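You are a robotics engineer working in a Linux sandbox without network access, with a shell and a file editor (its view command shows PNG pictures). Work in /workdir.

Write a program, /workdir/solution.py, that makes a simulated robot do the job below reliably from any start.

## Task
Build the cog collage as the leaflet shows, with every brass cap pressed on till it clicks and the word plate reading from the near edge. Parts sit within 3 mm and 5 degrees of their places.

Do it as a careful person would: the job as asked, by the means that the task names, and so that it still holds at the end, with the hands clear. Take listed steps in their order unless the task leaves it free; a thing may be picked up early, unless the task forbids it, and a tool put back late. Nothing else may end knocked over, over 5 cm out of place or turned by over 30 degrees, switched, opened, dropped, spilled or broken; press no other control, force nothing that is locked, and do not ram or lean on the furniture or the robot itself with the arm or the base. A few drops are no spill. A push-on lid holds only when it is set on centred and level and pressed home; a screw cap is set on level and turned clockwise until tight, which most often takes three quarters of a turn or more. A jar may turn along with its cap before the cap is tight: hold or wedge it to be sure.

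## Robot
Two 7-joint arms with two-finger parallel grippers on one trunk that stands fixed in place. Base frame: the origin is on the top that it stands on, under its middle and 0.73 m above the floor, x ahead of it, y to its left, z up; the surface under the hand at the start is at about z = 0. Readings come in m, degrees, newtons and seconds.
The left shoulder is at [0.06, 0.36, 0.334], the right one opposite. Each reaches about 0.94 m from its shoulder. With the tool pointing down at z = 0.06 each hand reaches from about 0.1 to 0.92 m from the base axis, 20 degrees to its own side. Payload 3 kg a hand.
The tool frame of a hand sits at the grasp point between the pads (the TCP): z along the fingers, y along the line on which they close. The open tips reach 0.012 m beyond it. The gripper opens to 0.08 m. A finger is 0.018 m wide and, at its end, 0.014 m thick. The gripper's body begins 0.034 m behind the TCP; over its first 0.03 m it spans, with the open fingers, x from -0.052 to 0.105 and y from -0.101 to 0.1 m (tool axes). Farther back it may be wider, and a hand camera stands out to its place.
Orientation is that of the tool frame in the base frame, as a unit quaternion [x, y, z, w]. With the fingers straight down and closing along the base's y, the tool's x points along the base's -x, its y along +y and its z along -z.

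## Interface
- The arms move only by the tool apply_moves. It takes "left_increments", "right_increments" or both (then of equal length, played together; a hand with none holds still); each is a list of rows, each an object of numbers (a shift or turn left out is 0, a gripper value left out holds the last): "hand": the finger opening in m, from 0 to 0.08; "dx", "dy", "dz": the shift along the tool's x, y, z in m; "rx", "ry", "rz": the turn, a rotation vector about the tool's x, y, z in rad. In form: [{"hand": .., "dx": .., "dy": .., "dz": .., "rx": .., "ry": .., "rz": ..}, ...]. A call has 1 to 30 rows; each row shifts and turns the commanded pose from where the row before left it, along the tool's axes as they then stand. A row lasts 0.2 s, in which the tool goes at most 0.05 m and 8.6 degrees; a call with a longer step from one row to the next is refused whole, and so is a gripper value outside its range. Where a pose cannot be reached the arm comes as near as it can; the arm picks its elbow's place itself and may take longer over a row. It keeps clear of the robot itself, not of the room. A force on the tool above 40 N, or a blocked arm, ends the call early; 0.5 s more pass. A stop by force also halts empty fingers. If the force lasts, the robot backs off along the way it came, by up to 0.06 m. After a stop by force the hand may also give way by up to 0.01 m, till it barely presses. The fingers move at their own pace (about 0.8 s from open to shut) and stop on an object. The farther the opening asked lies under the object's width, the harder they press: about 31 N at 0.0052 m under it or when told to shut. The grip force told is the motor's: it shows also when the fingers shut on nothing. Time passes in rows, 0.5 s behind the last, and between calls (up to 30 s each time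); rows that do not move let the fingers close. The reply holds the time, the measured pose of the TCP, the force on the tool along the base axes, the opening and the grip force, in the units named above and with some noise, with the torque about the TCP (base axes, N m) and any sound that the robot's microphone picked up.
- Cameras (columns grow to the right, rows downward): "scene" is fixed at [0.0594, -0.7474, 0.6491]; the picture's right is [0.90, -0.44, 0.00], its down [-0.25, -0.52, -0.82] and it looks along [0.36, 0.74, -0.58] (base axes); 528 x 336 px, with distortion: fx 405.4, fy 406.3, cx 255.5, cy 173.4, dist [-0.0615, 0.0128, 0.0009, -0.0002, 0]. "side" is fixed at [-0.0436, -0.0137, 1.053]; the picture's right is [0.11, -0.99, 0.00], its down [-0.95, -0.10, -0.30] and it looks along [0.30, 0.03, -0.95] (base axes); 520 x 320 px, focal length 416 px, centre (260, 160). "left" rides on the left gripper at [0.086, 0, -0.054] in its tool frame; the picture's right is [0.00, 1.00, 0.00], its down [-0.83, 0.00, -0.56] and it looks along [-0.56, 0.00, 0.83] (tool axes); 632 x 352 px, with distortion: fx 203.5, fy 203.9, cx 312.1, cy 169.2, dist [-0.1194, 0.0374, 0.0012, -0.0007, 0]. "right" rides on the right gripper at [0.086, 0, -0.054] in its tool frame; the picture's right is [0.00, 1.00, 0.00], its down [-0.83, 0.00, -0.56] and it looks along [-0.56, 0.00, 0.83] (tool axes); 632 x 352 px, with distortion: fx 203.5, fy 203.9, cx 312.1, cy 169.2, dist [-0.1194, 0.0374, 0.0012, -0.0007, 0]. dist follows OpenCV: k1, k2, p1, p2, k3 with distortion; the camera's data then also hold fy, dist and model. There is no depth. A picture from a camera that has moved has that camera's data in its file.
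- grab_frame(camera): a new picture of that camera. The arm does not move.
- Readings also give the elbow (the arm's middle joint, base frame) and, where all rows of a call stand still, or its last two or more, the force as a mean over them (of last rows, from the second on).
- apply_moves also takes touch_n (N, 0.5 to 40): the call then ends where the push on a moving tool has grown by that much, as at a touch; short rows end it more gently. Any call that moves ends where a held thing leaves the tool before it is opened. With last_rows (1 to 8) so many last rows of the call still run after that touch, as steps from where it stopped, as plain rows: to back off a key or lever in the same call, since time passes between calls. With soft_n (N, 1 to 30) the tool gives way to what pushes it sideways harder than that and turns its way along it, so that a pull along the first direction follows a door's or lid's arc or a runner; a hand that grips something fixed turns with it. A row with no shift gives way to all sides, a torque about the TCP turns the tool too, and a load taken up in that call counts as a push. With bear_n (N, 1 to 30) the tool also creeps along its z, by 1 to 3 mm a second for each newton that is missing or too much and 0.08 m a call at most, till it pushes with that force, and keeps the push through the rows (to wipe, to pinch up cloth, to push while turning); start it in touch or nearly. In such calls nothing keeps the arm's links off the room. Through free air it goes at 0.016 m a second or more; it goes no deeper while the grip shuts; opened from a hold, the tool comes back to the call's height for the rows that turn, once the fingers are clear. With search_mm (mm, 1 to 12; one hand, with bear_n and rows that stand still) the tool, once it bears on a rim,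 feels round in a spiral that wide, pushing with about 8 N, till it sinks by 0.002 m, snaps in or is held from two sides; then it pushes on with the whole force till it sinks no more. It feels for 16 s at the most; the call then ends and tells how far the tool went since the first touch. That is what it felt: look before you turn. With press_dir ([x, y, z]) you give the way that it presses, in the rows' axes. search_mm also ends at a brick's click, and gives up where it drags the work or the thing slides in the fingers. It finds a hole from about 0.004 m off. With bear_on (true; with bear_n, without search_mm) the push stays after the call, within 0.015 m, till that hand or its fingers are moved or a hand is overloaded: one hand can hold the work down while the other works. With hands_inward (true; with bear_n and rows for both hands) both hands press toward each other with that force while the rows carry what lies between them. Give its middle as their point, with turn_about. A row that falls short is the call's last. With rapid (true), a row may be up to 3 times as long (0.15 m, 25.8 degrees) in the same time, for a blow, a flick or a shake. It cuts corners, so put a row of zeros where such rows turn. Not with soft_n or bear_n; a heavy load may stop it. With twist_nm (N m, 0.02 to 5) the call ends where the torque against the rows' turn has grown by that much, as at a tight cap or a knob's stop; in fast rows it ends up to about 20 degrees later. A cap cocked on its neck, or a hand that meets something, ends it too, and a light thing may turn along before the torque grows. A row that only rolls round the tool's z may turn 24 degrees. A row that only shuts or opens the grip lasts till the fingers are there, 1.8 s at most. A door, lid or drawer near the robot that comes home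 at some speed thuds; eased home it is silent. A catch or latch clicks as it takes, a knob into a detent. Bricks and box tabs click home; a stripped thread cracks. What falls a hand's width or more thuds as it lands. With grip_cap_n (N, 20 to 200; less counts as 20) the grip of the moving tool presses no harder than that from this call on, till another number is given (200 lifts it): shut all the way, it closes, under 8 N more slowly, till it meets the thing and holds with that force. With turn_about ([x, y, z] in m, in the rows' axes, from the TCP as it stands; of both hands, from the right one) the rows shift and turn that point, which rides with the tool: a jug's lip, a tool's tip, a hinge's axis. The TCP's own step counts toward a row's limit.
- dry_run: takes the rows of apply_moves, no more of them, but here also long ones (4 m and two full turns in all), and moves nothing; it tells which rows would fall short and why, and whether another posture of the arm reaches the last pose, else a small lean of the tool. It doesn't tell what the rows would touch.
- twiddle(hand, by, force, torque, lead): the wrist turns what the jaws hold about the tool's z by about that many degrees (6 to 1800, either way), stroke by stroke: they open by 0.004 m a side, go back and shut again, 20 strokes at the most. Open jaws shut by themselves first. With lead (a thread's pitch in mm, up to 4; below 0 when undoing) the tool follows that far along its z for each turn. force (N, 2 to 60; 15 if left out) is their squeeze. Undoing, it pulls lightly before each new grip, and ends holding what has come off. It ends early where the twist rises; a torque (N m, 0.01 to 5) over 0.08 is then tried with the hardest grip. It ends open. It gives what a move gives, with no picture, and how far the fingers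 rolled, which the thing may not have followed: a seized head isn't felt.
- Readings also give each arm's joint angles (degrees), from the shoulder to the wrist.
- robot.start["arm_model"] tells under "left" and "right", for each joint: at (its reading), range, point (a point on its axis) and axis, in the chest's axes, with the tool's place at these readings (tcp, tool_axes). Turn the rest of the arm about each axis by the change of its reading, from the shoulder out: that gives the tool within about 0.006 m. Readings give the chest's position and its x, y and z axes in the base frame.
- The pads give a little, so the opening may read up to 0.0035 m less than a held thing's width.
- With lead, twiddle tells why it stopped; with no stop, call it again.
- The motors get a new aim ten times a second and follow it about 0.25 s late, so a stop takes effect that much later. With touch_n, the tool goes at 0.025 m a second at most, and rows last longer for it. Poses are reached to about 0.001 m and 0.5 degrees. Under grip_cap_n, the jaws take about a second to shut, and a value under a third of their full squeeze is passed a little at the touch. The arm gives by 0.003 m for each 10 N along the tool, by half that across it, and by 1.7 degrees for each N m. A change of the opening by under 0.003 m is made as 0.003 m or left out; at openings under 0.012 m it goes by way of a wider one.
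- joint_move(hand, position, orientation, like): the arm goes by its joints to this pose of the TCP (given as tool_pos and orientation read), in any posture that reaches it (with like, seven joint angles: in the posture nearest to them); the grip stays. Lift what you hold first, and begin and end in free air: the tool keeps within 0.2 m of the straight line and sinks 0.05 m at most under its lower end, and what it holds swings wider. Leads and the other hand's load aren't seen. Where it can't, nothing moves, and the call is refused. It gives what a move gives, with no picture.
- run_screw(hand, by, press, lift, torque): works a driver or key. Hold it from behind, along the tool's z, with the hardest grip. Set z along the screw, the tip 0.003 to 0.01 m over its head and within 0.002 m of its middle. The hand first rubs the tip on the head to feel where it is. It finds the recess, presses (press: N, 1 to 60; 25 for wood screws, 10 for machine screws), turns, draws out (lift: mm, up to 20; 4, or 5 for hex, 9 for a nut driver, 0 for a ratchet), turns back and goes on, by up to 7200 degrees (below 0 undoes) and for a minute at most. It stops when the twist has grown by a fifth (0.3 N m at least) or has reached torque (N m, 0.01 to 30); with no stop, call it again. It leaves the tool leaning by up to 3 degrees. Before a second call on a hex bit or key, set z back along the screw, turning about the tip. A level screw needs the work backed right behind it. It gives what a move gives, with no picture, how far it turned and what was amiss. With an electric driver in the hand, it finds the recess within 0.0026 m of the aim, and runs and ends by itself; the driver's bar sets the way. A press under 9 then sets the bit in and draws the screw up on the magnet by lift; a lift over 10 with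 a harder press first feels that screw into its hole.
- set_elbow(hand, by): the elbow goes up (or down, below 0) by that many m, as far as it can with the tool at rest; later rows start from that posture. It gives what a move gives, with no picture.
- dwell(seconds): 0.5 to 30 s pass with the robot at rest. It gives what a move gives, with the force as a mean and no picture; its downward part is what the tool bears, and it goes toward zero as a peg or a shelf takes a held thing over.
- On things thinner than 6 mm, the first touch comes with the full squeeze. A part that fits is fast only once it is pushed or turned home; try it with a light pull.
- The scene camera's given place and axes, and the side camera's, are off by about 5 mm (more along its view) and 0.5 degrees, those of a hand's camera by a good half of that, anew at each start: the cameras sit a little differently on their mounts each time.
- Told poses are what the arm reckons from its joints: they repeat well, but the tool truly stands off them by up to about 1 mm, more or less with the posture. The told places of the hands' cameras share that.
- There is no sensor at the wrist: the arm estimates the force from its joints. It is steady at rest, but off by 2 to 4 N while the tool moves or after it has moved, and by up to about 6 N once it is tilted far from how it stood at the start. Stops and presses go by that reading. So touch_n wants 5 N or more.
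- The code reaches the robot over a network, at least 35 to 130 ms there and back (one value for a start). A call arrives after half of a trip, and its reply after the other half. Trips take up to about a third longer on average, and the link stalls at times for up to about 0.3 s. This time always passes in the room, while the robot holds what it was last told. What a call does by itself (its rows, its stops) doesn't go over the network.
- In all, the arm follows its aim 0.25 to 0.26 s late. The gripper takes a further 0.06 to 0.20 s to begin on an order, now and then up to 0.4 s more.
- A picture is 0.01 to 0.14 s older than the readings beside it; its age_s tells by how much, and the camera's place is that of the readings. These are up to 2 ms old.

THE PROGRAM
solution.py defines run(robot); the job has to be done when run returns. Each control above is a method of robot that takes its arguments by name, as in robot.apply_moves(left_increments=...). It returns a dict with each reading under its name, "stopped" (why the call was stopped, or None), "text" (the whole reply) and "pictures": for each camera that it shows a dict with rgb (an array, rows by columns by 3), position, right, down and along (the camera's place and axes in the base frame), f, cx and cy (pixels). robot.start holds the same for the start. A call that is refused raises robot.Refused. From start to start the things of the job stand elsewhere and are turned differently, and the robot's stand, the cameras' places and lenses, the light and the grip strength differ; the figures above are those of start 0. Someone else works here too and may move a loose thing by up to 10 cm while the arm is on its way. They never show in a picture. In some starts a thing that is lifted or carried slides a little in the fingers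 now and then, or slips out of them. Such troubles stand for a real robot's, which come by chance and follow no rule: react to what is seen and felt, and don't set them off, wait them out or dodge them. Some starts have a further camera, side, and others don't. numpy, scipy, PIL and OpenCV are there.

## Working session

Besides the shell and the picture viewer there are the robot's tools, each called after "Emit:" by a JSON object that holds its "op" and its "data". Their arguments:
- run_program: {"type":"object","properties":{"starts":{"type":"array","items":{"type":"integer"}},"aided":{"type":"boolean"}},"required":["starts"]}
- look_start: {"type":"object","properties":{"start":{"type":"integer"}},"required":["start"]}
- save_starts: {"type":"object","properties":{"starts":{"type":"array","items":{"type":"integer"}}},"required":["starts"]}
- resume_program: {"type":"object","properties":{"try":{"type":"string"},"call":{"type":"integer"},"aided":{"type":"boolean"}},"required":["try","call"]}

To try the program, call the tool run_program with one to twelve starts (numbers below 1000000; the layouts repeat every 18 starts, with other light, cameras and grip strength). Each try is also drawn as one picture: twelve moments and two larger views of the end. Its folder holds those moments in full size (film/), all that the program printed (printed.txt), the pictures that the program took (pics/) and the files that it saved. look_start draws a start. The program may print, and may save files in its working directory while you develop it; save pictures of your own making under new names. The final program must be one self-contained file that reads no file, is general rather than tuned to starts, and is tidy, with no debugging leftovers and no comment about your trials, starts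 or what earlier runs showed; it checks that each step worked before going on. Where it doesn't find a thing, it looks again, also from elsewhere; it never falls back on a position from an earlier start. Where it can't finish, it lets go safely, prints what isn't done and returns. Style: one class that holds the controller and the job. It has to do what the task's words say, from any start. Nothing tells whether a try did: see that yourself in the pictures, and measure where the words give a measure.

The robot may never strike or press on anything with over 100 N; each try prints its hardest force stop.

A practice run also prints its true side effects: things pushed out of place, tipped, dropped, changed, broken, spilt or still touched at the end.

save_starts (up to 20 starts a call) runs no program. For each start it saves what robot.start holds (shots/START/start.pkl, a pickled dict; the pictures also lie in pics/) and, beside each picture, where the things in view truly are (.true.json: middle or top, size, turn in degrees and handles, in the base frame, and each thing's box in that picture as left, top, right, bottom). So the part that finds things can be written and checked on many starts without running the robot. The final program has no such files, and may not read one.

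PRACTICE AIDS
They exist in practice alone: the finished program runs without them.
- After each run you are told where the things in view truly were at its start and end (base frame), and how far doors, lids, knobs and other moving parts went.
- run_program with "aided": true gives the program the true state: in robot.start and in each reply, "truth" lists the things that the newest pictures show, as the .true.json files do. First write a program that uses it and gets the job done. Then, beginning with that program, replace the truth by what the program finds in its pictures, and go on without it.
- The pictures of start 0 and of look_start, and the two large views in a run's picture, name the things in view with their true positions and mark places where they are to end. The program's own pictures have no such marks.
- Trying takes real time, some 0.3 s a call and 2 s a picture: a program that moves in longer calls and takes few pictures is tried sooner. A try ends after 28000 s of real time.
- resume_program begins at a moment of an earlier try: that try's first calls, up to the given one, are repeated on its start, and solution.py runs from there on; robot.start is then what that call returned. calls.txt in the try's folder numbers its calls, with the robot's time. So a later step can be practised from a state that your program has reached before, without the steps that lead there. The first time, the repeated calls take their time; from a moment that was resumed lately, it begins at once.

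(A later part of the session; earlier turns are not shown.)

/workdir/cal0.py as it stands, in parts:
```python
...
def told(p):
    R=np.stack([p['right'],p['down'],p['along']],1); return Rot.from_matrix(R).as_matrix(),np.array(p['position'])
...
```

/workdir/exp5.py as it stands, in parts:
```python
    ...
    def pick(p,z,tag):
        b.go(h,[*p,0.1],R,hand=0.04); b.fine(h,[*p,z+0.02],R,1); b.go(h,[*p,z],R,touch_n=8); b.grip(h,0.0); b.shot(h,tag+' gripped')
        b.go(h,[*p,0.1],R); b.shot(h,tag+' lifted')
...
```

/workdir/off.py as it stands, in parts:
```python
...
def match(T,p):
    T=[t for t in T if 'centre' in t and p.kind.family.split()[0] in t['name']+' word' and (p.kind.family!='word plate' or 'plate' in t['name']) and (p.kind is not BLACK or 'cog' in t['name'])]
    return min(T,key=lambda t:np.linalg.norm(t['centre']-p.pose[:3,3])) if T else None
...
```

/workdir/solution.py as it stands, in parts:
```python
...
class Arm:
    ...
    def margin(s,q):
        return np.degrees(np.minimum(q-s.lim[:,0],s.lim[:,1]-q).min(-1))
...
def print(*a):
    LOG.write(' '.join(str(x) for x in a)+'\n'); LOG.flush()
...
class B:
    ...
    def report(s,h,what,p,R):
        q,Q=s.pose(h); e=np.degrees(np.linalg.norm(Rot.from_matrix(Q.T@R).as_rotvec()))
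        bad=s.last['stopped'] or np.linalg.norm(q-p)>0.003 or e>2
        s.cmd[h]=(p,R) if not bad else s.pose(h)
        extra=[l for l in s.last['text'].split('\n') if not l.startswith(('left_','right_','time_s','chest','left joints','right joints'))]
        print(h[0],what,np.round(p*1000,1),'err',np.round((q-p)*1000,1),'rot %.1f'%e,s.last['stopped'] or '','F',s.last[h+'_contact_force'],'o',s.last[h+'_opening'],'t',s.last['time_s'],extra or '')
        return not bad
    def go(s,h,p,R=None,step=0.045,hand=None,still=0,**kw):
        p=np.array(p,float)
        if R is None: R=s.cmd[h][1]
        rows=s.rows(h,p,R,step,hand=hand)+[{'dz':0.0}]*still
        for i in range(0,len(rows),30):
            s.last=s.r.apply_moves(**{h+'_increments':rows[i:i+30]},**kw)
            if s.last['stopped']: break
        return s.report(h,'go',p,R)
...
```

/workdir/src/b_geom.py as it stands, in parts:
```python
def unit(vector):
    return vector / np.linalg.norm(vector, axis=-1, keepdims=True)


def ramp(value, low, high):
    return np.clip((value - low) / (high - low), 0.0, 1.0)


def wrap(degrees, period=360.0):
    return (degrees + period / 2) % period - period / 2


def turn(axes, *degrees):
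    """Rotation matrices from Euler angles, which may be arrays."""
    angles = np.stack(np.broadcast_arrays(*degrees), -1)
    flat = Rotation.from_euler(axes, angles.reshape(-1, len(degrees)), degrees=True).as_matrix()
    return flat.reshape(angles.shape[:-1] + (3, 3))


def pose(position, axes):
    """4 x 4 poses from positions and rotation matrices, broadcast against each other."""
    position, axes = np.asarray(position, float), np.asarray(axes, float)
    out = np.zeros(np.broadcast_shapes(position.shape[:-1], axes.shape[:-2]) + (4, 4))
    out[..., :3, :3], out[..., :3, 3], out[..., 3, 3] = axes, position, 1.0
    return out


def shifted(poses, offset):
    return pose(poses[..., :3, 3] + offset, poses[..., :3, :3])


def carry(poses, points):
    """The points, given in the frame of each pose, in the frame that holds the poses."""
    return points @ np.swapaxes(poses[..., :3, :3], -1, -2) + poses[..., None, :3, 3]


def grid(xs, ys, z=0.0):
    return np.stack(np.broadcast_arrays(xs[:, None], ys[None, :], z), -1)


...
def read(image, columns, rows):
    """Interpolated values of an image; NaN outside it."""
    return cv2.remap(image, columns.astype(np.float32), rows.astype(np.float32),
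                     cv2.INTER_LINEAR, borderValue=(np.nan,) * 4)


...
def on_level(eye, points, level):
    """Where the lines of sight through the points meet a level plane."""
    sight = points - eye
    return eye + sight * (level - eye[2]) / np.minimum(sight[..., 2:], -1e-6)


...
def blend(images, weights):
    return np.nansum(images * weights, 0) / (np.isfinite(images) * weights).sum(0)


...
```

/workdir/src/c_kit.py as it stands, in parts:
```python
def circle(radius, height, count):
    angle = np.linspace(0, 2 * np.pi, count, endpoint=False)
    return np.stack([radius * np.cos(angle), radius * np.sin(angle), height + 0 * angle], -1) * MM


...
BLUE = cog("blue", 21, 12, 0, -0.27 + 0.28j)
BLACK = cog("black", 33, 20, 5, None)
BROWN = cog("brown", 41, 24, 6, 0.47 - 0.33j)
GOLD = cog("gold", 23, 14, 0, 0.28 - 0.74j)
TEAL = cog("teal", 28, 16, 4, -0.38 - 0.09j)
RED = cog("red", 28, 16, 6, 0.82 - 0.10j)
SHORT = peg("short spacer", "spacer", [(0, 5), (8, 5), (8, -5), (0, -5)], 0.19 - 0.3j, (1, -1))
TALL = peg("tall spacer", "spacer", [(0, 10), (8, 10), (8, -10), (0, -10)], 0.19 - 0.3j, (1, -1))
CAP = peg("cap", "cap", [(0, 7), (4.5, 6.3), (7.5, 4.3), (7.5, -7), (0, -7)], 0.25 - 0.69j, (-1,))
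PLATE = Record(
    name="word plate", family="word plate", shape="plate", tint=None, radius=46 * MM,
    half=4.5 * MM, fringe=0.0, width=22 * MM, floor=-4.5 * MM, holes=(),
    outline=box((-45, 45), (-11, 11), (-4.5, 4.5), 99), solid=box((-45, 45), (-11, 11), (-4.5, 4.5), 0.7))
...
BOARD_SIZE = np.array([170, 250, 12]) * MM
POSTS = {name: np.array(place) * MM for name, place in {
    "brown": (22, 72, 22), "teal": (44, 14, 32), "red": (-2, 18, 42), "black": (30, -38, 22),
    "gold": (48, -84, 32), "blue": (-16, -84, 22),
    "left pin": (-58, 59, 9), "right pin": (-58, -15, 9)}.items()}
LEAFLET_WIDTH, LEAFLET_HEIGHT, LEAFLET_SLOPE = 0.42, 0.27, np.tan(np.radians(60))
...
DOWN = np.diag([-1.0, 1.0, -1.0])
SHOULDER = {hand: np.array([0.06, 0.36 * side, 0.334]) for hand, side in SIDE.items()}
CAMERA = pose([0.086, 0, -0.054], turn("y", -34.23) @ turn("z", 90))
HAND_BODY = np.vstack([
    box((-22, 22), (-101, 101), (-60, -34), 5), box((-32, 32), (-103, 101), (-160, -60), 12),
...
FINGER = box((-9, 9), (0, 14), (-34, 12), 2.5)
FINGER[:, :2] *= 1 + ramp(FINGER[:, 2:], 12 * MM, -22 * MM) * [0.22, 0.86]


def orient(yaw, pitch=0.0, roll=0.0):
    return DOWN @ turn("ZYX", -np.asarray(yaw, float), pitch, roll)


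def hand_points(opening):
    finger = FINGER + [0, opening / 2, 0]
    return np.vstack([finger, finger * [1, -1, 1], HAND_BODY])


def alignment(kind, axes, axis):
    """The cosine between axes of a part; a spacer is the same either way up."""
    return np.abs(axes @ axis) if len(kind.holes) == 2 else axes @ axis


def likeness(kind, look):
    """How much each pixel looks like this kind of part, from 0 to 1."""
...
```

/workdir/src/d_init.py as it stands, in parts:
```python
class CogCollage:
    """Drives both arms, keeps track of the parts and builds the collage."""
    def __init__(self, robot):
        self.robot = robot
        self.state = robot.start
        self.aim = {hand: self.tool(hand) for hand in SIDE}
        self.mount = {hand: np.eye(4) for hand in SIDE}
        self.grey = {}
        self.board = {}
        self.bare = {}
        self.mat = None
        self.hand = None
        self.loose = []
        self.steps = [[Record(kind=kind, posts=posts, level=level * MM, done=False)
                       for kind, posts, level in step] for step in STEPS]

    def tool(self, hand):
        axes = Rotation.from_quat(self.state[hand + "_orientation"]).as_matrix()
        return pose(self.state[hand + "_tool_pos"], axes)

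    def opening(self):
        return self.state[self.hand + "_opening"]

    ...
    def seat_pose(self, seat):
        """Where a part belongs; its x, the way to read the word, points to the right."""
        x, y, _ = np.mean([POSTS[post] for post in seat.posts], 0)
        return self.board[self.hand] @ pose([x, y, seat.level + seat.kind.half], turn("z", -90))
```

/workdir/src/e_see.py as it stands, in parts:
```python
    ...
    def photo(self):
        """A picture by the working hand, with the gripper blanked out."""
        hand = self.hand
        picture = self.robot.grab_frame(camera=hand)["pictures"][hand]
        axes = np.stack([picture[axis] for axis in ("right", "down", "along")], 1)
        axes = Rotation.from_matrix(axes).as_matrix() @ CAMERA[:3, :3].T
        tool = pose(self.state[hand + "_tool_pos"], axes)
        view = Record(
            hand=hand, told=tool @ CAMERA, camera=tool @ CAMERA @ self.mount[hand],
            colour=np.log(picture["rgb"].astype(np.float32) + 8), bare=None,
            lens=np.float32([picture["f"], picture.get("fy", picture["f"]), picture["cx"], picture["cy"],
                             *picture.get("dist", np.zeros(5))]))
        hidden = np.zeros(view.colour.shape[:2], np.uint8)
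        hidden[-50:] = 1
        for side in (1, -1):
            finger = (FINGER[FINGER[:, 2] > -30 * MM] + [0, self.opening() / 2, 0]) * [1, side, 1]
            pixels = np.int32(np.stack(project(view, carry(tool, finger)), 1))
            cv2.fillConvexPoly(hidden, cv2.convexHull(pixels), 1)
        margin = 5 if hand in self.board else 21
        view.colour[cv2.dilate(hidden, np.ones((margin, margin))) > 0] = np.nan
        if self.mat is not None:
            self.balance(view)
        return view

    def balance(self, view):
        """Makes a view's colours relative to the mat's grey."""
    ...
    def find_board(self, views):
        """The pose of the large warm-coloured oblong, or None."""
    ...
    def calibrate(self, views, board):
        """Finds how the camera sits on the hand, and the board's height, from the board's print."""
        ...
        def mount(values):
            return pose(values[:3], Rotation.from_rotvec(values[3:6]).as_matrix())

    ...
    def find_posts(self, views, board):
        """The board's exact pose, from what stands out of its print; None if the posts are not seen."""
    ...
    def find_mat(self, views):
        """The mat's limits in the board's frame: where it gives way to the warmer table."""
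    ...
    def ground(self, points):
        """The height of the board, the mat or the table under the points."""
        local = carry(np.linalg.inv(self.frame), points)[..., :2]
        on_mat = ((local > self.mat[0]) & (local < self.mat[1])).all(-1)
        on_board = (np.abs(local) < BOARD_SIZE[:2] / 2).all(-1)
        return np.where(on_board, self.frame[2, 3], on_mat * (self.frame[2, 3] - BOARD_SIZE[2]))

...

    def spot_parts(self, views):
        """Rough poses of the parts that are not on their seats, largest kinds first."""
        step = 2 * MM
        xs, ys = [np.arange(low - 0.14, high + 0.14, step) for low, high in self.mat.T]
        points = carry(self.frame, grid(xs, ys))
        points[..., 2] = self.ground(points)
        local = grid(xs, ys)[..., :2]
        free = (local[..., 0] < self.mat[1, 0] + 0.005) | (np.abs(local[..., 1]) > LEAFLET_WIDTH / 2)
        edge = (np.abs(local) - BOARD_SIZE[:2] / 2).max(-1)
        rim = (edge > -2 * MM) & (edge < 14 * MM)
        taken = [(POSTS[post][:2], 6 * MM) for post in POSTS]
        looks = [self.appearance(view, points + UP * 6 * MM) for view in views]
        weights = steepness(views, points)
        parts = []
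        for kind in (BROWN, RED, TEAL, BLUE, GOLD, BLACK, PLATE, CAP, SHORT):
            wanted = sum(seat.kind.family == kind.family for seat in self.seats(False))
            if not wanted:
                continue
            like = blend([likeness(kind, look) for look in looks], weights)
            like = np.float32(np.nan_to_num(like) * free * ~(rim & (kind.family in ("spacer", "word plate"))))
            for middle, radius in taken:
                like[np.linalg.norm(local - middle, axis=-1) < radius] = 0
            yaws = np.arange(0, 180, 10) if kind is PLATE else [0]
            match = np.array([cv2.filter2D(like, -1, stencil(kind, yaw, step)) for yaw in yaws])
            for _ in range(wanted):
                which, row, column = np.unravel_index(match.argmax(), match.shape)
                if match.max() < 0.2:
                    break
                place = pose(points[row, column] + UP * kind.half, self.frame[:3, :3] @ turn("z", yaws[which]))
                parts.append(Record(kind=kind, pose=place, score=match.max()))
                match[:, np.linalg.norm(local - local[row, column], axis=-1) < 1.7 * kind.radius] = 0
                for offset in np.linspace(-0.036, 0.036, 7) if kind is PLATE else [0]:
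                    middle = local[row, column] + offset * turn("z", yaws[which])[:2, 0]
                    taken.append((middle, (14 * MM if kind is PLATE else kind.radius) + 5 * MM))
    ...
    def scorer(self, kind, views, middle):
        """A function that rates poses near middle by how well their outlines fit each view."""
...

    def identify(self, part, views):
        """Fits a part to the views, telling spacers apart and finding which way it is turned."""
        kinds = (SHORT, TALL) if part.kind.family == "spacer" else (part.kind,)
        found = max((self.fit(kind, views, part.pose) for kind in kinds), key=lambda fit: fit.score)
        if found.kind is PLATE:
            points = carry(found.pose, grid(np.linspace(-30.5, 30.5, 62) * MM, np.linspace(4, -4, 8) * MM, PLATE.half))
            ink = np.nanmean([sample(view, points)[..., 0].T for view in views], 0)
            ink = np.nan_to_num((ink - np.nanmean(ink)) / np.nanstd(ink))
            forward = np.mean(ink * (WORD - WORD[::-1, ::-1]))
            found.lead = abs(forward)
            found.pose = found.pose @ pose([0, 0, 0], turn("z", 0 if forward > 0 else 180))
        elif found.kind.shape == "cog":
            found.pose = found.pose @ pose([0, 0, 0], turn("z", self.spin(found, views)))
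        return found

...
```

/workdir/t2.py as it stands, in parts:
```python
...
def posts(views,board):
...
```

```bash
cd /workdir; export OMP_NUM_THREADS=1
python - <<'E'
s=open('src/c_kit.py').read()
s=s.replace('[(0, 7), (4.5, 6.3), (7.5, 4.3), (7.5, -7), (0, -7)]','[(0, 7), (3.4, 6.6), (6, 5.2), (7.2, 3.4), (7.2, -6.6), (0, -6.6)]')
s=s.replace('''HAND_BODY = np''','''FLANGE = 0.207
HAND_BODY = np''')
s=s.replace('''def hand_points(opening):''','''def aimed(target, axes, distance):
    """Tool poses from which the camera has the target in the middle of its picture."""
    return pose(target - axes @ CAMERA[:3, 3] - (axes @ CAMERA[:3, 2]) * np.asarray(distance)[..., None], axes)


def hand_points(opening):''')
s=s.replace('''def alignment(''','''def cells(points):
    """The indices of points in a height map."""
    index = np.clip((points[..., :2] - MAP[0, 0, :2]) / MM + 0.5, 0, np.array(MAP.shape[:2]) - 1).astype(int)
    return index[..., 0], index[..., 1]


def overlap(heights, place, points):
    """How deep points at this pose reach into a height map; below 0 they are clear of it."""
    points = carry(place, points)
    return (heights[cells(points)] - points[:, 2]).max()


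def alignment(''')
s=s.replace('''FINGER[:, :2] *= ''','''FINGER[:, :2] *= ''').replace('''[0.22, 0.86]
''','''[0.22, 0.86]
MAP = grid(np.arange(-0.1, 0.8, MM), np.arange(-0.8, 0.8, MM))
''')
open('src/c_kit.py','w').write(s)
s=open('src/d_init.py').read()
s=s.replace('''        self.mat = None
''','''        self.frame = None
        self.mat = None
        self.terrain = np.full(MAP.shape[:2], 0.28, np.float32)
''').replace('''        self.loose = []
''','''        self.held = None
        self.loose = []
        self.doubts = []
''')
open('src/d_init.py','w').write(s)
s=open('src/e_see.py').read()
old=s[s.index("        parts = []\n        for kind in (BROWN"):s.index("            like = np.float32(np.nan_to_num(like) * free")]
new='''
        def in_sight(kind, view):
            """0 where a seated part of like colour covers the ground, else 1."""
            clear = np.ones(points.shape[:2], np.uint8)
            for seat in self.seats(True):
                if likeness(kind, Record(tint=seat.kind.tint or 0j, light=-(not seat.kind.tint), new=1)) > 0.2:
                    shadow = on_level(view.camera[:3, 3], carry(self.seat_pose(seat), seat.kind.solid), self.frame[2, 3] + 6 * MM)
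                    shadow = (carry(np.linalg.inv(self.frame), shadow)[:, :2] - local[0, 0]) / step + 0.5
                    cv2.fillConvexPoly(clear, cv2.convexHull(np.int32(shadow[:, ::-1])), 0)
            return cv2.erode(clear, np.ones((3, 3)))

        parts = []
        for kind in (BROWN, RED, TEAL, BLUE, GOLD, BLACK, PLATE, CAP, SHORT):
            wanted = sum(seat.kind.family == kind.family for seat in self.seats(False))
            if not wanted:
                continue
            like = blend([likeness(kind, look) * in_sight(kind, view) for look, view in zip(looks, views)], weights)
'''
s=s.replace(old,new)
s=s.replace('''            for _ in range(wanted):
                which''','''            for doubt in self.doubts:
                if doubt.kind.family == kind.family:
                    match[:, np.linalg.norm(points - doubt.pose[:3, 3], axis=-1) < 0.015 + kind.radius] *= 0.6
            for _ in range(wanted):
                which''')
open('src/e_see.py','w').write(s)
E
cat > src/f_plan.py <<'E'

    # ---------------------------------------------------------------- planning

    def map_terrain(self):
        """The height map of what is fixed: table, mat, board with its brackets and posts, leaflet."""
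        x, y, _ = np.moveaxis(carry(np.linalg.inv(self.frame), MAP), -1, 0)
        beyond = np.abs([x, y]) - BOARD_SIZE[:2, None, None] / 2
        brackets = ((beyond > -0.03) & (beyond < 9 * MM)).all(0) * self.frame[2, 3]
        leaflet = np.clip((x - self.mat[1, 0] - 0.008) * LEAFLET_SLOPE, 0, LEAFLET_HEIGHT)
        self.terrain = np.float32(np.max([self.ground(MAP), brackets, leaflet * (np.abs(y) < LEAFLET_WIDTH / 2)], 0))
        for post in POSTS.values():
            self.terrain[np.hypot(x - post[0], y - post[1]) < 3 * MM] = self.frame[2, 3] + post[2]

    def relief(self, without=None):
        """Height maps of all that stands about, with a tight, a loose and a wide margin."""
        heights = self.terrain.copy()
        bodies = [(seat.kind, self.seat_pose(seat)) for seat in self.seats(True)]
        for kind, place in bodies + [(part.kind, part.pose) for part in self.loose if part is not without]:
            points = carry(place, kind.solid)
            np.maximum.at(heights, cells(points), points[:, 2])
        wide = np.maximum(cv2.dilate(heights, np.ones((31, 31))) + 0.012, 0.045)
        for shoulder in SHOULDER.values():
            for radius, height in ((75, 0.14), (60, 0.5)):
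                cv2.circle(heights, [int(index) for index in cells(shoulder)[::-1]], radius, height, -1)
        tight, loose = [cv2.dilate(heights, cv2.getStructuringElement(cv2.MORPH_ELLIPSE, (size, size))) for size in (4, 11)]
        return Record(tight=tight + 0.5 * MM, loose=loose + 0.5 * MM, wide=wide)

    def polar(self, places):
        """Tool poses as the flange's reach and bearing from the shoulder, height, twist, pitch and roll."""
        x, y, _ = (places[:, :3, 3] - FLANGE * places[:, :3, 2] - SHOULDER[self.hand]).T
        bearing = np.degrees(np.arctan2(y, x))
        spin, pitch, roll = Rotation.from_matrix(DOWN @ places[:, :3, :3]).as_euler("ZYX", degrees=True).T
        twist = wrap(45 * SIDE[self.hand] - spin - bearing)
        return np.stack([np.hypot(x, y), bearing, places[:, 2, 3], twist, pitch, roll], 1)

    def from_polar(self, values):
        reach, bearing, height, twist, pitch, roll = values.T
        axes = orient(twist + bearing - 45 * SIDE[self.hand], pitch, roll)
        position = SHOULDER[self.hand] + turn("z", bearing)[..., 0] * reach[:, None] + FLANGE * axes[..., 2]
        return pose(np.c_[position[:, :2], height], axes)

    def strain(self, places):
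        """A cost for how near the arm comes to its limits in each tool pose; infinite beyond them."""
        along = places[:, :3, 2]
        flange = places[:, :3, 3] - FLANGE * along - SHOULDER[self.hand]
        outward = unit(flange - along * (flange * along).sum(1, keepdims=True))
        wrist = np.linalg.norm(flange - 0.088 * outward, axis=1)
        twist = np.abs(self.polar(places)[:, 3])
        cost = 3 * ramp(wrist, 0.26, 0.212) + 3 * ramp(wrist, 0.66, 0.715) + ramp(twist, 110, 155)
        return np.where((wrist > 0.212) & (wrist < 0.715) & (twist < 155), cost, np.inf)

    def route(self, start, goal, points, relief):
        """Tool poses that rise from start, swing round the shoulder over everything and sink to goal."""
        corners = self.polar(np.array([start, start, goal, goal]))
        if np.abs(corners[0] - corners[3])[[1, 3, 4, 5]].max() > 10:
            corners[1:3, 0] = np.maximum(corners[1:3, 0], 0.3)
        legs = [np.linspace(a, b, int(np.max(np.abs(b - a) / [0.02, 2.5, 0.03, 6, 4, 4])) + 2)[1:]
                for a, b in zip(corners, corners[1:])]
        path = self.from_polar(np.vstack([corners[:1], *legs]))
        heights = path[:, 2, 3] + np.maximum([overlap(relief.wide, place, points) for place in path], 0)
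        heights = np.max([heights, np.r_[heights[1:], 0], np.r_[0, heights[:-1]]], 0)
        path[:, 2, 3] = np.minimum(np.maximum.accumulate(heights), np.maximum.accumulate(heights[::-1])[::-1])
        return [path[0], *path, path[-1], goal]

    def reachable(self, stations, points, relief):
        """Asks the robot whether the arm can go to these tool poses one after the other."""
        path = []
        for start, goal in zip([self.aim[self.hand], *stations], stations):
            route = self.route(start, goal, points, relief)
            path += [route[index] for index in np.linspace(0, len(route) - 1, 30 // len(stations)).round().astype(int)]
        try:
            return "every row is in reach" in self.robot.dry_run(**{self.hand + "_increments": self.rows(path)})["text"]
        except self.robot.Refused:
            return False

    def choose(self, options, cost, openings, relief):
        """The cheapest option, a series of tool poses, that is clear of everything and in reach; or None."""
        cost = cost + self.strain(options.reshape(-1, 4, 4)).reshape(len(options), -1).sum(1)
        twists = np.c_[np.full(len(options), self.polar(self.aim[self.hand][None])[0, 3]),
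                       self.polar(options.reshape(-1, 4, 4))[:, 3].reshape(len(options), -1)]
        cost = np.add.outer([0, 2.5], cost + np.abs(np.diff(twists)).sum(1) / 200)
        bodies = [hand_points(opening) for opening in openings]
        refused = []
        for index in np.argsort(cost, None)[:np.isfinite(cost).sum()]:
            tight, which = divmod(index, len(options))
            option = options[which]
            if any(np.abs(option - other).max() < 0.2 for other in refused):
                continue
            if any(overlap(relief.tight if tight else relief.loose, *pair) > 0 for pair in zip(option, bodies)):
                continue
            if self.reachable(option, bodies[0], relief):
                return option
            refused.append(option)
            if len(refused) == 25:
                break
        return None

    def grasps(self, part):
        """Tool poses that take hold of a part, and a cost for each."""
        kind, axes = part.kind, part.pose[:3, :3]
        yaws, shifts, floor = np.arange(0, 360, 15), [0], kind.floor
        if kind is PLATE:
            yaws, shifts = [0, 180], np.arange(-30, 31, 10) * MM
        elif kind.shape == "peg":
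            floor = (kind.solid @ axes[2]).min()
            if abs(axes[2, 2]) < 0.99:
                yaws = [0, 90, 180, 270] if abs(axes[2, 2]) < 0.1 else [0, 180]
            axes = turn("z", np.degrees(np.arctan2(axes[1, 2], axes[0, 2])))
        yaw, pitch, shift, gap = np.array(list(product(yaws, PITCHES, shifts, (2 * MM, 3.5 * MM, 5.2 * MM)))).T
        tool = orient(yaw, pitch)
        height = floor + gap - 5 * MM * tool[:, 2, 2] + 9 * MM * np.abs(tool[:, 2, 0])
        places = pose(part.pose[:3, 3], axes) @ pose(np.c_[shift, 0 * shift, height] - 7 * MM * tool[..., 2], tool)
        return places, np.abs(pitch) / 6 + np.abs(shift) / 0.03 + gap / 0.003

    def plan_fitting(self, part, seat, relief):
        """Tool poses to take a part and to leave it on its seat, or None."""
        kind = part.kind
        picks, cost = self.grasps(part)
        count = {"peg": 24, "plate": 1}.get(kind.shape) or np.gcd(kind.teeth, kind.spokes)
        ends = self.seat_pose(seat) @ pose([0, 0, 0], turn("z", np.arange(count) * 360 / count))
        puts = ends[:, None] @ np.linalg.inv(part.pose) @ picks
        options = np.stack([np.broadcast_to(picks, puts.shape), puts], 2)
        upright = (puts[..., 2, 2] < -np.cos(np.radians(21))) & (np.abs(puts[..., 2, 1]) < 0.05)
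        if not upright.any():
            return None
        cost = cost + np.degrees(np.arccos(np.clip(-puts[..., 2, 2], -1, 1))) / 10
        return self.choose(options[upright], cost[upright], (kind.width + 8 * MM, kind.width + 5 * MM), relief)

    def free_spot(self, near, relief):
        """A place on the mat with room all round, well within the working hand's reach."""
        level = self.frame[2, 3] - BOARD_SIZE[2]
        room = cv2.distanceTransform(np.uint8(np.abs(relief.tight - level) < 2 * MM), cv2.DIST_L2, 5) * MM
        reach = np.linalg.norm((MAP - SHOULDER[self.hand])[..., :2], axis=-1)
        worth = np.minimum(room, 0.07) - 0.3 * np.maximum(np.abs(reach - 0.4) - 0.07, 0) - 0.03 * np.linalg.norm(MAP - near, axis=-1)
        return MAP.reshape(-1, 3)[worth.argmax()] + UP * level

    def plan_shifting(self, part, relief):
        """Tool poses to take a part and to set it down in the open, as nearly upright as can be; or None."""
        kind = part.kind
        picks, cost = self.grasps(part)
        spot = self.free_spot(part.pose[:3, 3], relief)
        yaw, pitch, fall = np.array(list(product(np.arange(0, 360, 30), PITCHES, (0.5 * MM, 3 * MM)))).T
        held = np.linalg.inv(picks) @ part.pose
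        ends = pose([0, 0, 0], orient(yaw, pitch))[:, None] @ held
        lowest = (ends[..., 2, :3] @ (kind.outline if kind.holes else -UP[None] * kind.half).T).min(-1)
        ends[..., :3, 3] = spot + UP * (fall[:, None] - lowest)[..., None]
        tilt = np.degrees(np.arccos(np.clip(alignment(kind, ends[..., :3, 2], UP), -1, 1)))
        options = np.stack([np.broadcast_to(picks, ends.shape), ends @ np.linalg.inv(held)], 2)
        useful = tilt < (tilt.min() + 75 if kind.holes else 1)
        cost = cost + tilt / 2 + fall[:, None] / 0.002
        return self.choose(options[useful], cost[useful], (kind.width + 8 * MM, kind.width + 5 * MM), relief)

    def plan_pushing(self, part, relief):
        """Tool poses that push a part from where the fingers can't hold it toward the open, or None."""
        kind, middle = part.kind, part.pose[:3, 3]
        toward = np.degrees(np.arctan2(*(self.free_spot(middle, relief) - middle)[1::-1]))
        headings = toward + np.arange(-60, 61, 20)
        if kind is PLATE:
            headings = wrap(np.degrees(np.arctan2(*part.pose[1::-1, 1])), 180) + 180 + np.arange(-20, 21, 10)
        options, cost = [], []
        for heading, flip, pitch in product(headings, (0, 180), PITCHES):
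            ahead, tool = turn("z", heading)[:, 0], orient(heading + flip, pitch)
            tips = FINGER[FINGER[:, 2] > 0] @ tool.T
            behind = (kind.solid @ part.pose[:3, :3].T @ ahead).min() - (tips @ ahead).max() - 3 * MM
            start = middle + ahead * behind
            start[2] = carry(part.pose, kind.solid)[:, 2].min() + 2 * MM - tips[:, 2].min()
            options.append([pose(start + ahead * way, tool) for way in (0, 0.045)])
            cost.append(abs(pitch) / 10 + abs(heading - headings.mean()) / 10)
        return self.choose(np.array(options), np.array(cost), [kind.radius] * 2, relief)
E
cat > src/g_move.py <<'E'

    # ---------------------------------------------------------------- moving

    def rows(self, path):
        """The steps from the commanded pose along a path."""
        steps = np.linalg.inv([self.aim[self.hand], *path[:-1]]) @ path
        values = np.c_[steps[:, :3, 3], Rotation.from_matrix(steps[:, :3, :3]).as_rotvec()]
        return [dict(zip(("dx", "dy", "dz", "rx", "ry", "rz"), row)) for row in values.tolist()]

    def command(self, rows, **options):
        """Plays rows on the working hand; True if nothing stopped them."""
        self.state = self.robot.apply_moves(**{self.hand + "_increments": rows}, **options)
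        return not self.state["stopped"]

    def follow(self, path, **options):
        """Moves the tool through the poses; True if nothing stopped it."""
        fine = []
        for start, goal in zip([self.aim[self.hand], *path], path):
            fine += list(between(start, goal, 0.03, 8))
        for first in range(0, len(fine), 30):
            stretch = fine[first:first + 30]
            arrived = self.command(self.rows(stretch), **options)
            self.aim[self.hand] = tool = self.tool(self.hand)
            if not arrived:
                return False
            if np.abs(tool - stretch[-1])[:3, 3].max() < 1.5 * MM and np.abs(tool - stretch[-1]).max() < 0.02:
                self.aim[self.hand] = between(tool, stretch[-1], count=2)[0]
        return True

    def settle(self, goal, tolerance=0.7 * MM):
        """Corrects what is left of the way to goal; True if the tool is about there."""
        for _ in range(3):
            if np.abs(self.tool(self.hand) - goal)[:3, 3].max() < tolerance:
                break
            self.follow([goal])
        return np.abs(self.tool(self.hand) - goal)[:3, 3].max() < 2 * tolerance + MM

    def travel(self, goal, relief=None):
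        """Takes the tool over everything to goal; True if it got there."""
        points = hand_points(self.opening())
        if self.held:
            points = np.vstack([points, carry(self.held.pose, self.held.kind.solid[::7])])
        path = self.route(self.aim[self.hand], goal, points, relief or self.relief())
        return self.follow(path) and self.settle(goal, 2 * MM)

    def grip(self, opening):
        self.command([{"hand": float(min(opening, 0.08))}])

    def bear(self, force, **options):
        """Presses straight down, at rest; True if something snapped home."""
        down = (-self.tool(self.hand)[2, :3]).tolist()
        self.command([{"dz": 0.0}] * 5, bear_n=force, press_dir=down, **options)
        self.aim[self.hand] = self.tool(self.hand)
        return "snap" in self.state["text"].partition("heard:")[2]

    def park(self):
        """Takes the working hand out to its own side, clear of the work."""
        side = SIDE[self.hand]
        self.travel(pose([0.4, 0.62 * side, 0.32], orient(35 * side)))

    def work_with(self, hand):
        if self.hand not in (None, hand):
            self.park()
        self.hand = hand
E
cat > src/h_job.py <<'E'

    # ---------------------------------------------------------------- looking

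    def sweep(self, reach):
        """Pictures from above of the working hand's half of the table."""
        side = SIDE[self.hand]
        self.grip(0.08)
        views = []
        for y in (0.5, 0.32, 0.14):
            self.travel(pose([reach + 0.02 * (y > 0.4), y * side, 0.3], orient(-90 * side, 34)))
            views.append(self.photo())
        return views

    def study_board(self, rough, overview):
        """Calibrates the working hand's camera on the board and finds the posts; True if that worked."""
        side = SIDE[self.hand]
        views = []
        for x, y, yaw, pitch, distance in ((0, 0, 170, 0, 0.2), (0.03, 0.04, 110, 10, 0.16), (0, -0.04, 50, 0, 0.2),
                                           (-0.02, -0.05, 0, 30, 0.18), (-0.02, 0.05, 0, 30, 0.18), (0, 0, -60, 0, 0.2)):
            place = aimed(rough[:3, 3] + [x, y * side, 0], orient(-yaw * side, pitch), distance)
            if np.isfinite(self.strain(place[None])[0]) and self.travel(place):
                views.append(self.photo())
        views += [view for view in overview if view.hand == self.hand][1:]
        board = self.calibrate(views, rough)
        board = board if board is None else self.find_posts(views, board)
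        if board is None:
            return False
        self.board[self.hand] = board
        for view in overview:
            view.camera = view.told @ self.mount[view.hand]
        return True

    def get_bearings(self):
        """Finds the board, the mat and the loose parts; True if the board was found."""
        self.hand = "right"
        for reach in (0.38, 0.42, 0.35):
            views = []
            for hand in SIDE:
                self.work_with(hand)
                views += self.sweep(reach)
            self.frame = self.find_board(views)
            if self.frame is None:
                continue
            self.mat = self.find_mat(views)
            self.map_terrain()
            rough, found = self.frame, []
            for view in views:
                self.balance(view)
            for hand in ("right", "left"):
                self.work_with(hand)
                found.append(self.study_board(rough, views))
            if all(found):
                self.frame = between(*self.board.values(), count=2)[0]
                self.mat = self.find_mat(views)
                self.map_terrain()
                self.loose = self.spot_parts(views)
                return True
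        return False

    def look_again(self, reach):
        """Finds the loose parts anew, with both hands."""
        views = []
        for hand in sorted(SIDE, key=lambda hand: hand != self.hand):
            self.work_with(hand)
            views += self.sweep(reach)
        self.loose = self.spot_parts(views)

    def look_at(self, target, earlier):
        """A close picture of a point from another side than the earlier ones, or None."""
        yaw, pitch, distance = np.array(list(product(np.arange(0, 360, 15), (-15, -4, 10, 22, 34), (0.14, 0.17, 0.21)))).T
        places = aimed(target, orient(yaw, pitch), distance)
        cost = np.abs(pitch + 4) / 15 + distance / 0.03
        for view in earlier:
            cost += 6 * ramp(places[:, :3, :3] @ CAMERA[:3, 2] @ view.told[:3, 2], 0.45, 1.0)
        relief = self.relief()
        relief.tight = np.maximum(relief.loose, relief.wide - 0.01)
        relief.loose = np.maximum(relief.loose, relief.wide)
        option = self.choose(places[:, None], cost, [self.opening()], relief)
        return self.photo() if option is not None and self.travel(option[0], relief) else None

    def inspect(self, part):
        """Measures a loose part from close by; False if it isn't there."""
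        self.grip(0.08)
        views, found = [], None
        while len(views) < 4 and not (found and found.lead > 0.15):
            view = self.look_at(part.pose[:3, 3], views)
            if view is None:
                break
            views.append(view)
            if len(views) > 1:
                found = self.identify(part, views)
                if found.each.min() < 0.3:
                    return False
                part.kind, part.pose = found.kind, found.pose
        return found is not None

    def sees(self, kind, place):
        """Whether a new picture shows such a part at this pose."""
        return self.scorer(kind, [self.photo()], place[:3, 3])(place[None])[0, 0] > 0.3

    # ---------------------------------------------------------------- handling

    def holding(self):
        return abs(self.opening() - self.held.kind.width + MM) < 3 * MM

    def descend(self, goal):
        """Lowers the tool gently; returns how far above goal it ended."""
        self.follow([goal], touch_n=6)
        return self.tool(self.hand)[2, 3] - goal[2, 3]

    def take(self, part, pick):
        """Grips a part and lifts it; True if it came along."""
        if not self.travel(shifted(pick, UP * 0.055)) or not self.sees(part.kind, part.pose):
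            return False
        self.grip(part.kind.width + 8 * MM)
        approach = unit(UP - pick[2, 1] * pick[:3, 1])
        self.follow([shifted(pick, approach * 0.025)], touch_n=8)
        self.settle(shifted(pick, approach * 0.025))
        if self.descend(pick) > 2.5 * MM:
            return False
        self.grip(0)
        shut = self.tool(self.hand)
        self.held = Record(kind=part.kind, pose=np.linalg.inv(shut) @ part.pose)
        self.held.pose[1, 3] = 0
        self.loose = [other for other in self.loose if other is not part]
        return self.holding() and self.follow([shifted(pick, approach * 0.02)]) and self.holding()

    def let_go(self):
        """Opens the fingers a little and draws them up."""
        if self.held:
            self.grip(self.held.kind.width + 5 * MM)
            self.held = None
        self.settle(shifted(self.tool(self.hand), UP * 0.03), 2 * MM)

    def put_down(self):
        """Sets down whatever the fingers still hold, on a free part of the mat."""
        if self.held and self.opening() > 4 * MM:
            relief, tool = self.relief(), self.aim[self.hand]
            place = tool @ self.held.pose
            foot = [*place[:2, 3], carry(place, self.held.kind.solid)[:, 2].min()]
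            goal = shifted(tool, self.free_spot(place[:3, 3], relief) - foot)
            if self.travel(shifted(goal, UP * 0.02), relief):
                self.descend(goal)
        self.let_go()

    def fit_on(self, seat, put):
        """Lowers the held part over its post and, if it is a cap, presses it home; True if it sits."""
        kind = seat.kind
        put = self.corrected(put, self.seat_pose(seat))
        above = shifted(put, UP * (POSTS[seat.posts[0]][2] - seat.level + 5 * MM))
        if not self.travel(above):
            return False
        for force in (12, 16, 22):
            self.settle(above)
            if not self.holding():
                return False
            short = self.descend(shifted(put, -UP * MM)) - MM
            if kind is CAP:
                if self.bear(force) or self.bear(force, search_mm=4):
                    return True
                continue
            if short > 2 * MM:
                self.bear(8, search_mm=force / 3)
            if self.tool(self.hand)[2, 3] - put[2, 3] < 4 * MM:
                return self.holding()
        return False

    def corrected(self, put, goal):
        """The tool pose like put that brings the held part's middle over that of goal."""
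        return shifted(put, goal[:3, 3] - (put @ self.held.pose)[:3, 3])

    def push(self, part, start, end):
        self.grip(part.kind.radius)
        if self.travel(shifted(start, UP * 0.025)) and self.descend(start) < 2.5 * MM:
            self.follow([end], touch_n=12)
            way = self.tool(self.hand)[:3, 3] - start[:3, 3]
            part.pose = shifted(part.pose, way - 3 * MM * unit(way))
            self.follow([shifted(self.aim[self.hand], -3 * MM * unit(way))])
        self.let_go()

    def handle(self, part, step):
        """Fits a part or makes it easier to take; False if things were not as expected."""
        if not self.inspect(part):
            self.doubts.append(part)
            return False
        seats = [seat for seat in step if seat.kind is part.kind and not seat.done]
        if not seats:
            return False
        seat = min(seats, key=lambda seat: -SIDE[self.hand] * self.seat_pose(seat)[1, 3])
        relief = self.relief(without=part)
        plan = self.plan_fitting(part, seat, relief)
        if plan is not None:
            seat.done = self.take(part, plan[0]) and self.fit_on(seat, plan[1])
            self.let_go() if seat.done else self.put_down()
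            return seat.done
        plan = self.plan_shifting(part, relief)
        if plan is not None:
            end = plan[1] @ np.linalg.inv(plan[0]) @ part.pose
            if not (self.take(part, plan[0]) and self.travel(shifted(plan[1], UP * 0.02)) and self.holding()):
                self.put_down()
                return False
            self.descend(plan[1])
            self.let_go()
            self.loose.append(Record(kind=part.kind, pose=end, score=1.0))
            return True
        plan = self.plan_pushing(part, relief)
        if plan is not None:
            self.push(part, *plan)
        return plan is not None

    # ---------------------------------------------------------------- the job

    def nearer_hand(self, part):
        return "left" if part.pose[1, 3] > self.frame[1, 3] else "right"

    def do_step(self, step):
        """Fills the seats of one of the leaflet's steps; True if all are filled."""
        for attempt in range(8 + 3 * len(step)):
            families = [seat.kind.family for seat in step if not seat.done]
            if not families:
                break
            parts = [part for part in self.loose if part.kind.family in families]
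            if parts:
                part = max(parts, key=lambda part: part.score + 0.3 * (self.nearer_hand(part) == self.hand))
                self.work_with(self.nearer_hand(part))
            if not parts or not self.handle(part, step):
                self.look_again((0.38, 0.42, 0.35)[attempt % 3])
        return all(seat.done for seat in step)

    def run(self):
        if self.get_bearings():
            all(self.do_step(step) for step in self.steps)
        self.park()
        for seat in self.seats(False):
            print(f"Not done: the {seat.kind.name} is not on the {' and '.join(seat.posts)} post.")


def run(robot):
    with warnings.catch_warnings():
        warnings.simplefilter("ignore", RuntimeWarning)
        CogCollage(robot).run()
E
python - <<'E'
s=open('/workdir/src/b_geom.py').read()
s=s.replace('''def carry(poses''','''def between(start, goal, shift=np.inf, degrees=np.inf, count=1):
    """Evenly spaced poses after start up to goal: count of them, or more to keep the steps this small."""
    way = goal[:3, 3] - start[:3, 3]
    angle = Rotation.from_matrix(goal[:3, :3] @ start[:3, :3].T).as_rotvec(degrees=True)
    count = int(np.ceil(max(count, np.linalg.norm(way) / shift, np.linalg.norm(angle) / degrees)))
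    share = np.arange(1, count + 1)[:, None] / count
    return pose(start[:3, 3] + share * way, Rotation.from_rotvec(share * angle, degrees=True).as_matrix() @ start[:3, :3])


def carry(poses''')
open('/workdir/src/b_geom.py','w').write(s)
s=open('/workdir/src/c_kit.py').read()
s=s.replace("FLANGE = 0.207\n","FLANGE = 0.207\nPITCHES = (-25, -18, -10, 0, 10, 20, 30, 38, 45)\n")
open('/workdir/src/c_kit.py','w').write(s)
E
cat > src/z_dev.py <<'E'


# ---- development logging (not part of the final program)
import pickle, time, traceback
np.set_printoptions(suppress=True, linewidth=250, precision=2)
LOG = open('log.txt', 'w'); DEPTH = [0]; SHOTS = []; EVENTS = []; TRUTH = [[]]
def log(*a):
    LOG.write('  ' * DEPTH[0] + ' '.join(str(x) for x in a) + '\n'); LOG.flush()
def fmt(x):
    if isinstance(x, np.ndarray) and x.shape == (4, 4):
        if x[2, 2] < -0.3:
            e = Rotation.from_matrix(DOWN @ x[:3, :3]).as_euler('ZYX', degrees=True) * [-1, 1, 1]
            return 'T(%.1f %.1f %.1f|%.0f %.0f %.0f)' % (*x[:3, 3] * 1000, *e)
        return 'P(%.1f %.1f %.1f|yaw%.0f tilt%.0f)' % (*x[:3, 3] * 1000, np.degrees(np.arctan2(x[1, 0], x[0, 0])), np.degrees(np.arccos(np.clip(x[2, 2], -1, 1))))
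    if isinstance(x, np.ndarray) and x.ndim == 3: return '[' + ' '.join(fmt(y) for y in x[:3]) + ']'
    if isinstance(x, np.ndarray): return str(x.round(3)) if x.size < 9 else ''
    if isinstance(x, Record):
        if hasattr(x, 'told'): return 'v%d' % x.n
        if hasattr(x, 'posts'): return 'seat:' + x.posts[0]
        if hasattr(x, 'pose'): return x.kind.name + fmt(x.pose) + ''.join(' %s%s' % (k[0], np.round(getattr(x, k), 2)) for k in ('score', 'lead', 'each') if hasattr(x, k))
        return getattr(x, 'name', '')
    if isinstance(x, list): return '[' + ', '.join(fmt(y) for y in x) + ']'
    if isinstance(x, float): return '%.4f' % x
    return str(x)
def true_of(kind, p, truth):
    key = {'cap': 'cap', 'spacer': 'spacer', 'word plate': 'plate'}.get(kind.family, kind.family)
    T = [t for t in truth or [] if 'centre' in t and key in t['name']]
    if not T: return ''
    t = min(T, key=lambda t: np.linalg.norm(t['centre'] - p[:3, 3]))
    per = 360 if kind is PLATE else 360 / np.gcd(kind.teeth, kind.spokes) if kind.shape == 'cog' else 1e-6
    return 'TRUE %s err%s tilt%d dyaw%.0f' % (t['name'].split()[0], ((p[:3, 3] - t['centre']) * 1000).round(1), t['tilt'], wrap(np.degrees(np.arctan2(p[1, 0], p[0, 0])) - t['yaw'], per))
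class Spy:
    def __init__(s, r): s.r = r; s.start = r.start; s.Refused = r.Refused; s.n = 0
    def grab_frame(s, **k):
        s.n += 1; s.last = s.r.grab_frame(**k); TRUTH[0] = s.last.get('truth'); return s.last
    def dry_run(s, **k):
        s.n += 1; r = s.r.dry_run(**k)
        if 'every row is in reach' not in r['text']: log('DRY', r['text'][:230].replace('\n', ' '))
        return r
    def apply_moves(s, **k):
        s.n += 1; r = s.r.apply_moves(**k); h = 'left' if 'left_increments' in k else 'right'
        extra = [l for l in r['text'].split('\n') if not l.startswith(('left_', 'right_', 'time_s', 'chest', 'left joints', 'right joints', 'stopped'))]
        T = pose(r[h + '_tool_pos'], Rotation.from_quat(r[h + '_orientation']).as_matrix())
        log('#%d' % s.n, h[0], len(k[h + '_increments']), {a: b for a, b in k.items() if 'incr' not in a and a != 'press_dir'} or '', fmt(T), 'o%.1f' % (r[h + '_opening'] * 1000), 'F', r[h + '_contact_force'], 't', r['time_s'], ('STOP ' + r['stopped'][:110]) if r['stopped'] else '', extra or '')
        return r
def traced(name):
    f = getattr(CogCollage, name)
    def g(self, *a, **k):
        t = time.time(); log('>', name, *[fmt(x) for x in a if not (name == 'handle' and isinstance(x, list))]); DEPTH[0] += 1
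        if name == 'identify': EVENTS.append((a[0].kind.name, a[0].pose.copy(), [v.n for v in a[1]]))
        if name == 'spot_parts': EVENTS.append(('spot', [s.done for st in self.steps for s in st], [v.n for v in a[0]]))
        try: r = f(self, *a, **k)
        finally: DEPTH[0] -= 1
        if name == 'spot_parts':
            for p in r: log('   ', fmt(p), true_of(p.kind, p.pose, sum((SHOTS[v.n]['truth'] or [] for v in a[0]), [])))
        else: log('<', name, fmt(r), true_of(r.kind, r.pose, TRUTH[0]) if name == 'identify' else '', '%.1fs' % (time.time() - t))
        return r
    setattr(CogCollage, name, g)
for name in 'find_board find_mat calibrate find_posts spot_parts identify inspect sees plan_fitting plan_shifting plan_pushing take fit_on put_down push handle look_again'.split():
    if hasattr(CogCollage, name): traced(name)
_photo = CogCollage.photo
def photo(self, *a, **k):
    v = _photo(self, *a, **k); v.n = len(SHOTS); pic = dict(self.robot.last['pictures'][self.hand])
    pic['rgb'] = cv2.imencode('.png', pic['rgb'])[1]
    SHOTS.append(dict(cam=self.hand, pic=pic, truth=TRUTH[0], call=self.robot.n, read={k: x for k, x in self.state.items() if k not in ('pictures', 'truth')},
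                      held=self.held and (self.held.kind.name, self.held.pose.copy()), done=[s.done for st in self.steps for s in st]))
    log('photo v%d' % v.n, ('held ' + true_of(self.held.kind, self.tool(self.hand) @ self.held.pose, TRUTH[0])) if self.held else '')
    return v
CogCollage.photo = photo
_settle = CogCollage.descend
def descend(self, goal):
    if self.held and EXTRA: self.photo()
    return _settle(self, goal)
CogCollage.descend = descend
EXTRA = True
def run(robot):
    warnings.simplefilter('ignore'); t = time.time()
    job = CogCollage(Spy(robot))
    try: job.run()
    except Exception: log(traceback.format_exc()); print(traceback.format_exc()[-600:])
    pickle.dump(dict(shots=SHOTS, events=EVENTS, setup=(job.board, job.mount, job.bare, job.mat, job.grey, job.frame)), open('dump.pkl', 'wb'))
    print('real %.0fs cpu %.0fs sim %.0fs calls %d pics %d' % (time.time() - t, time.process_time(), job.state['time_s'], job.robot.n, len(SHOTS)))
E
cat > mk.sh <<'E'
#!/bin/sh
cd /workdir
if [ "$1" = final ]; then cat src/[a-y]_*.py > solution.py; else cat src/[a-z]_*.py > solution.py; fi
python -c "import ast;ast.parse(open('solution.py').read())" && wc -l solution.py
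E
chmod +x mk.sh; ./mk.sh
```

```text
1213 solution.py
```

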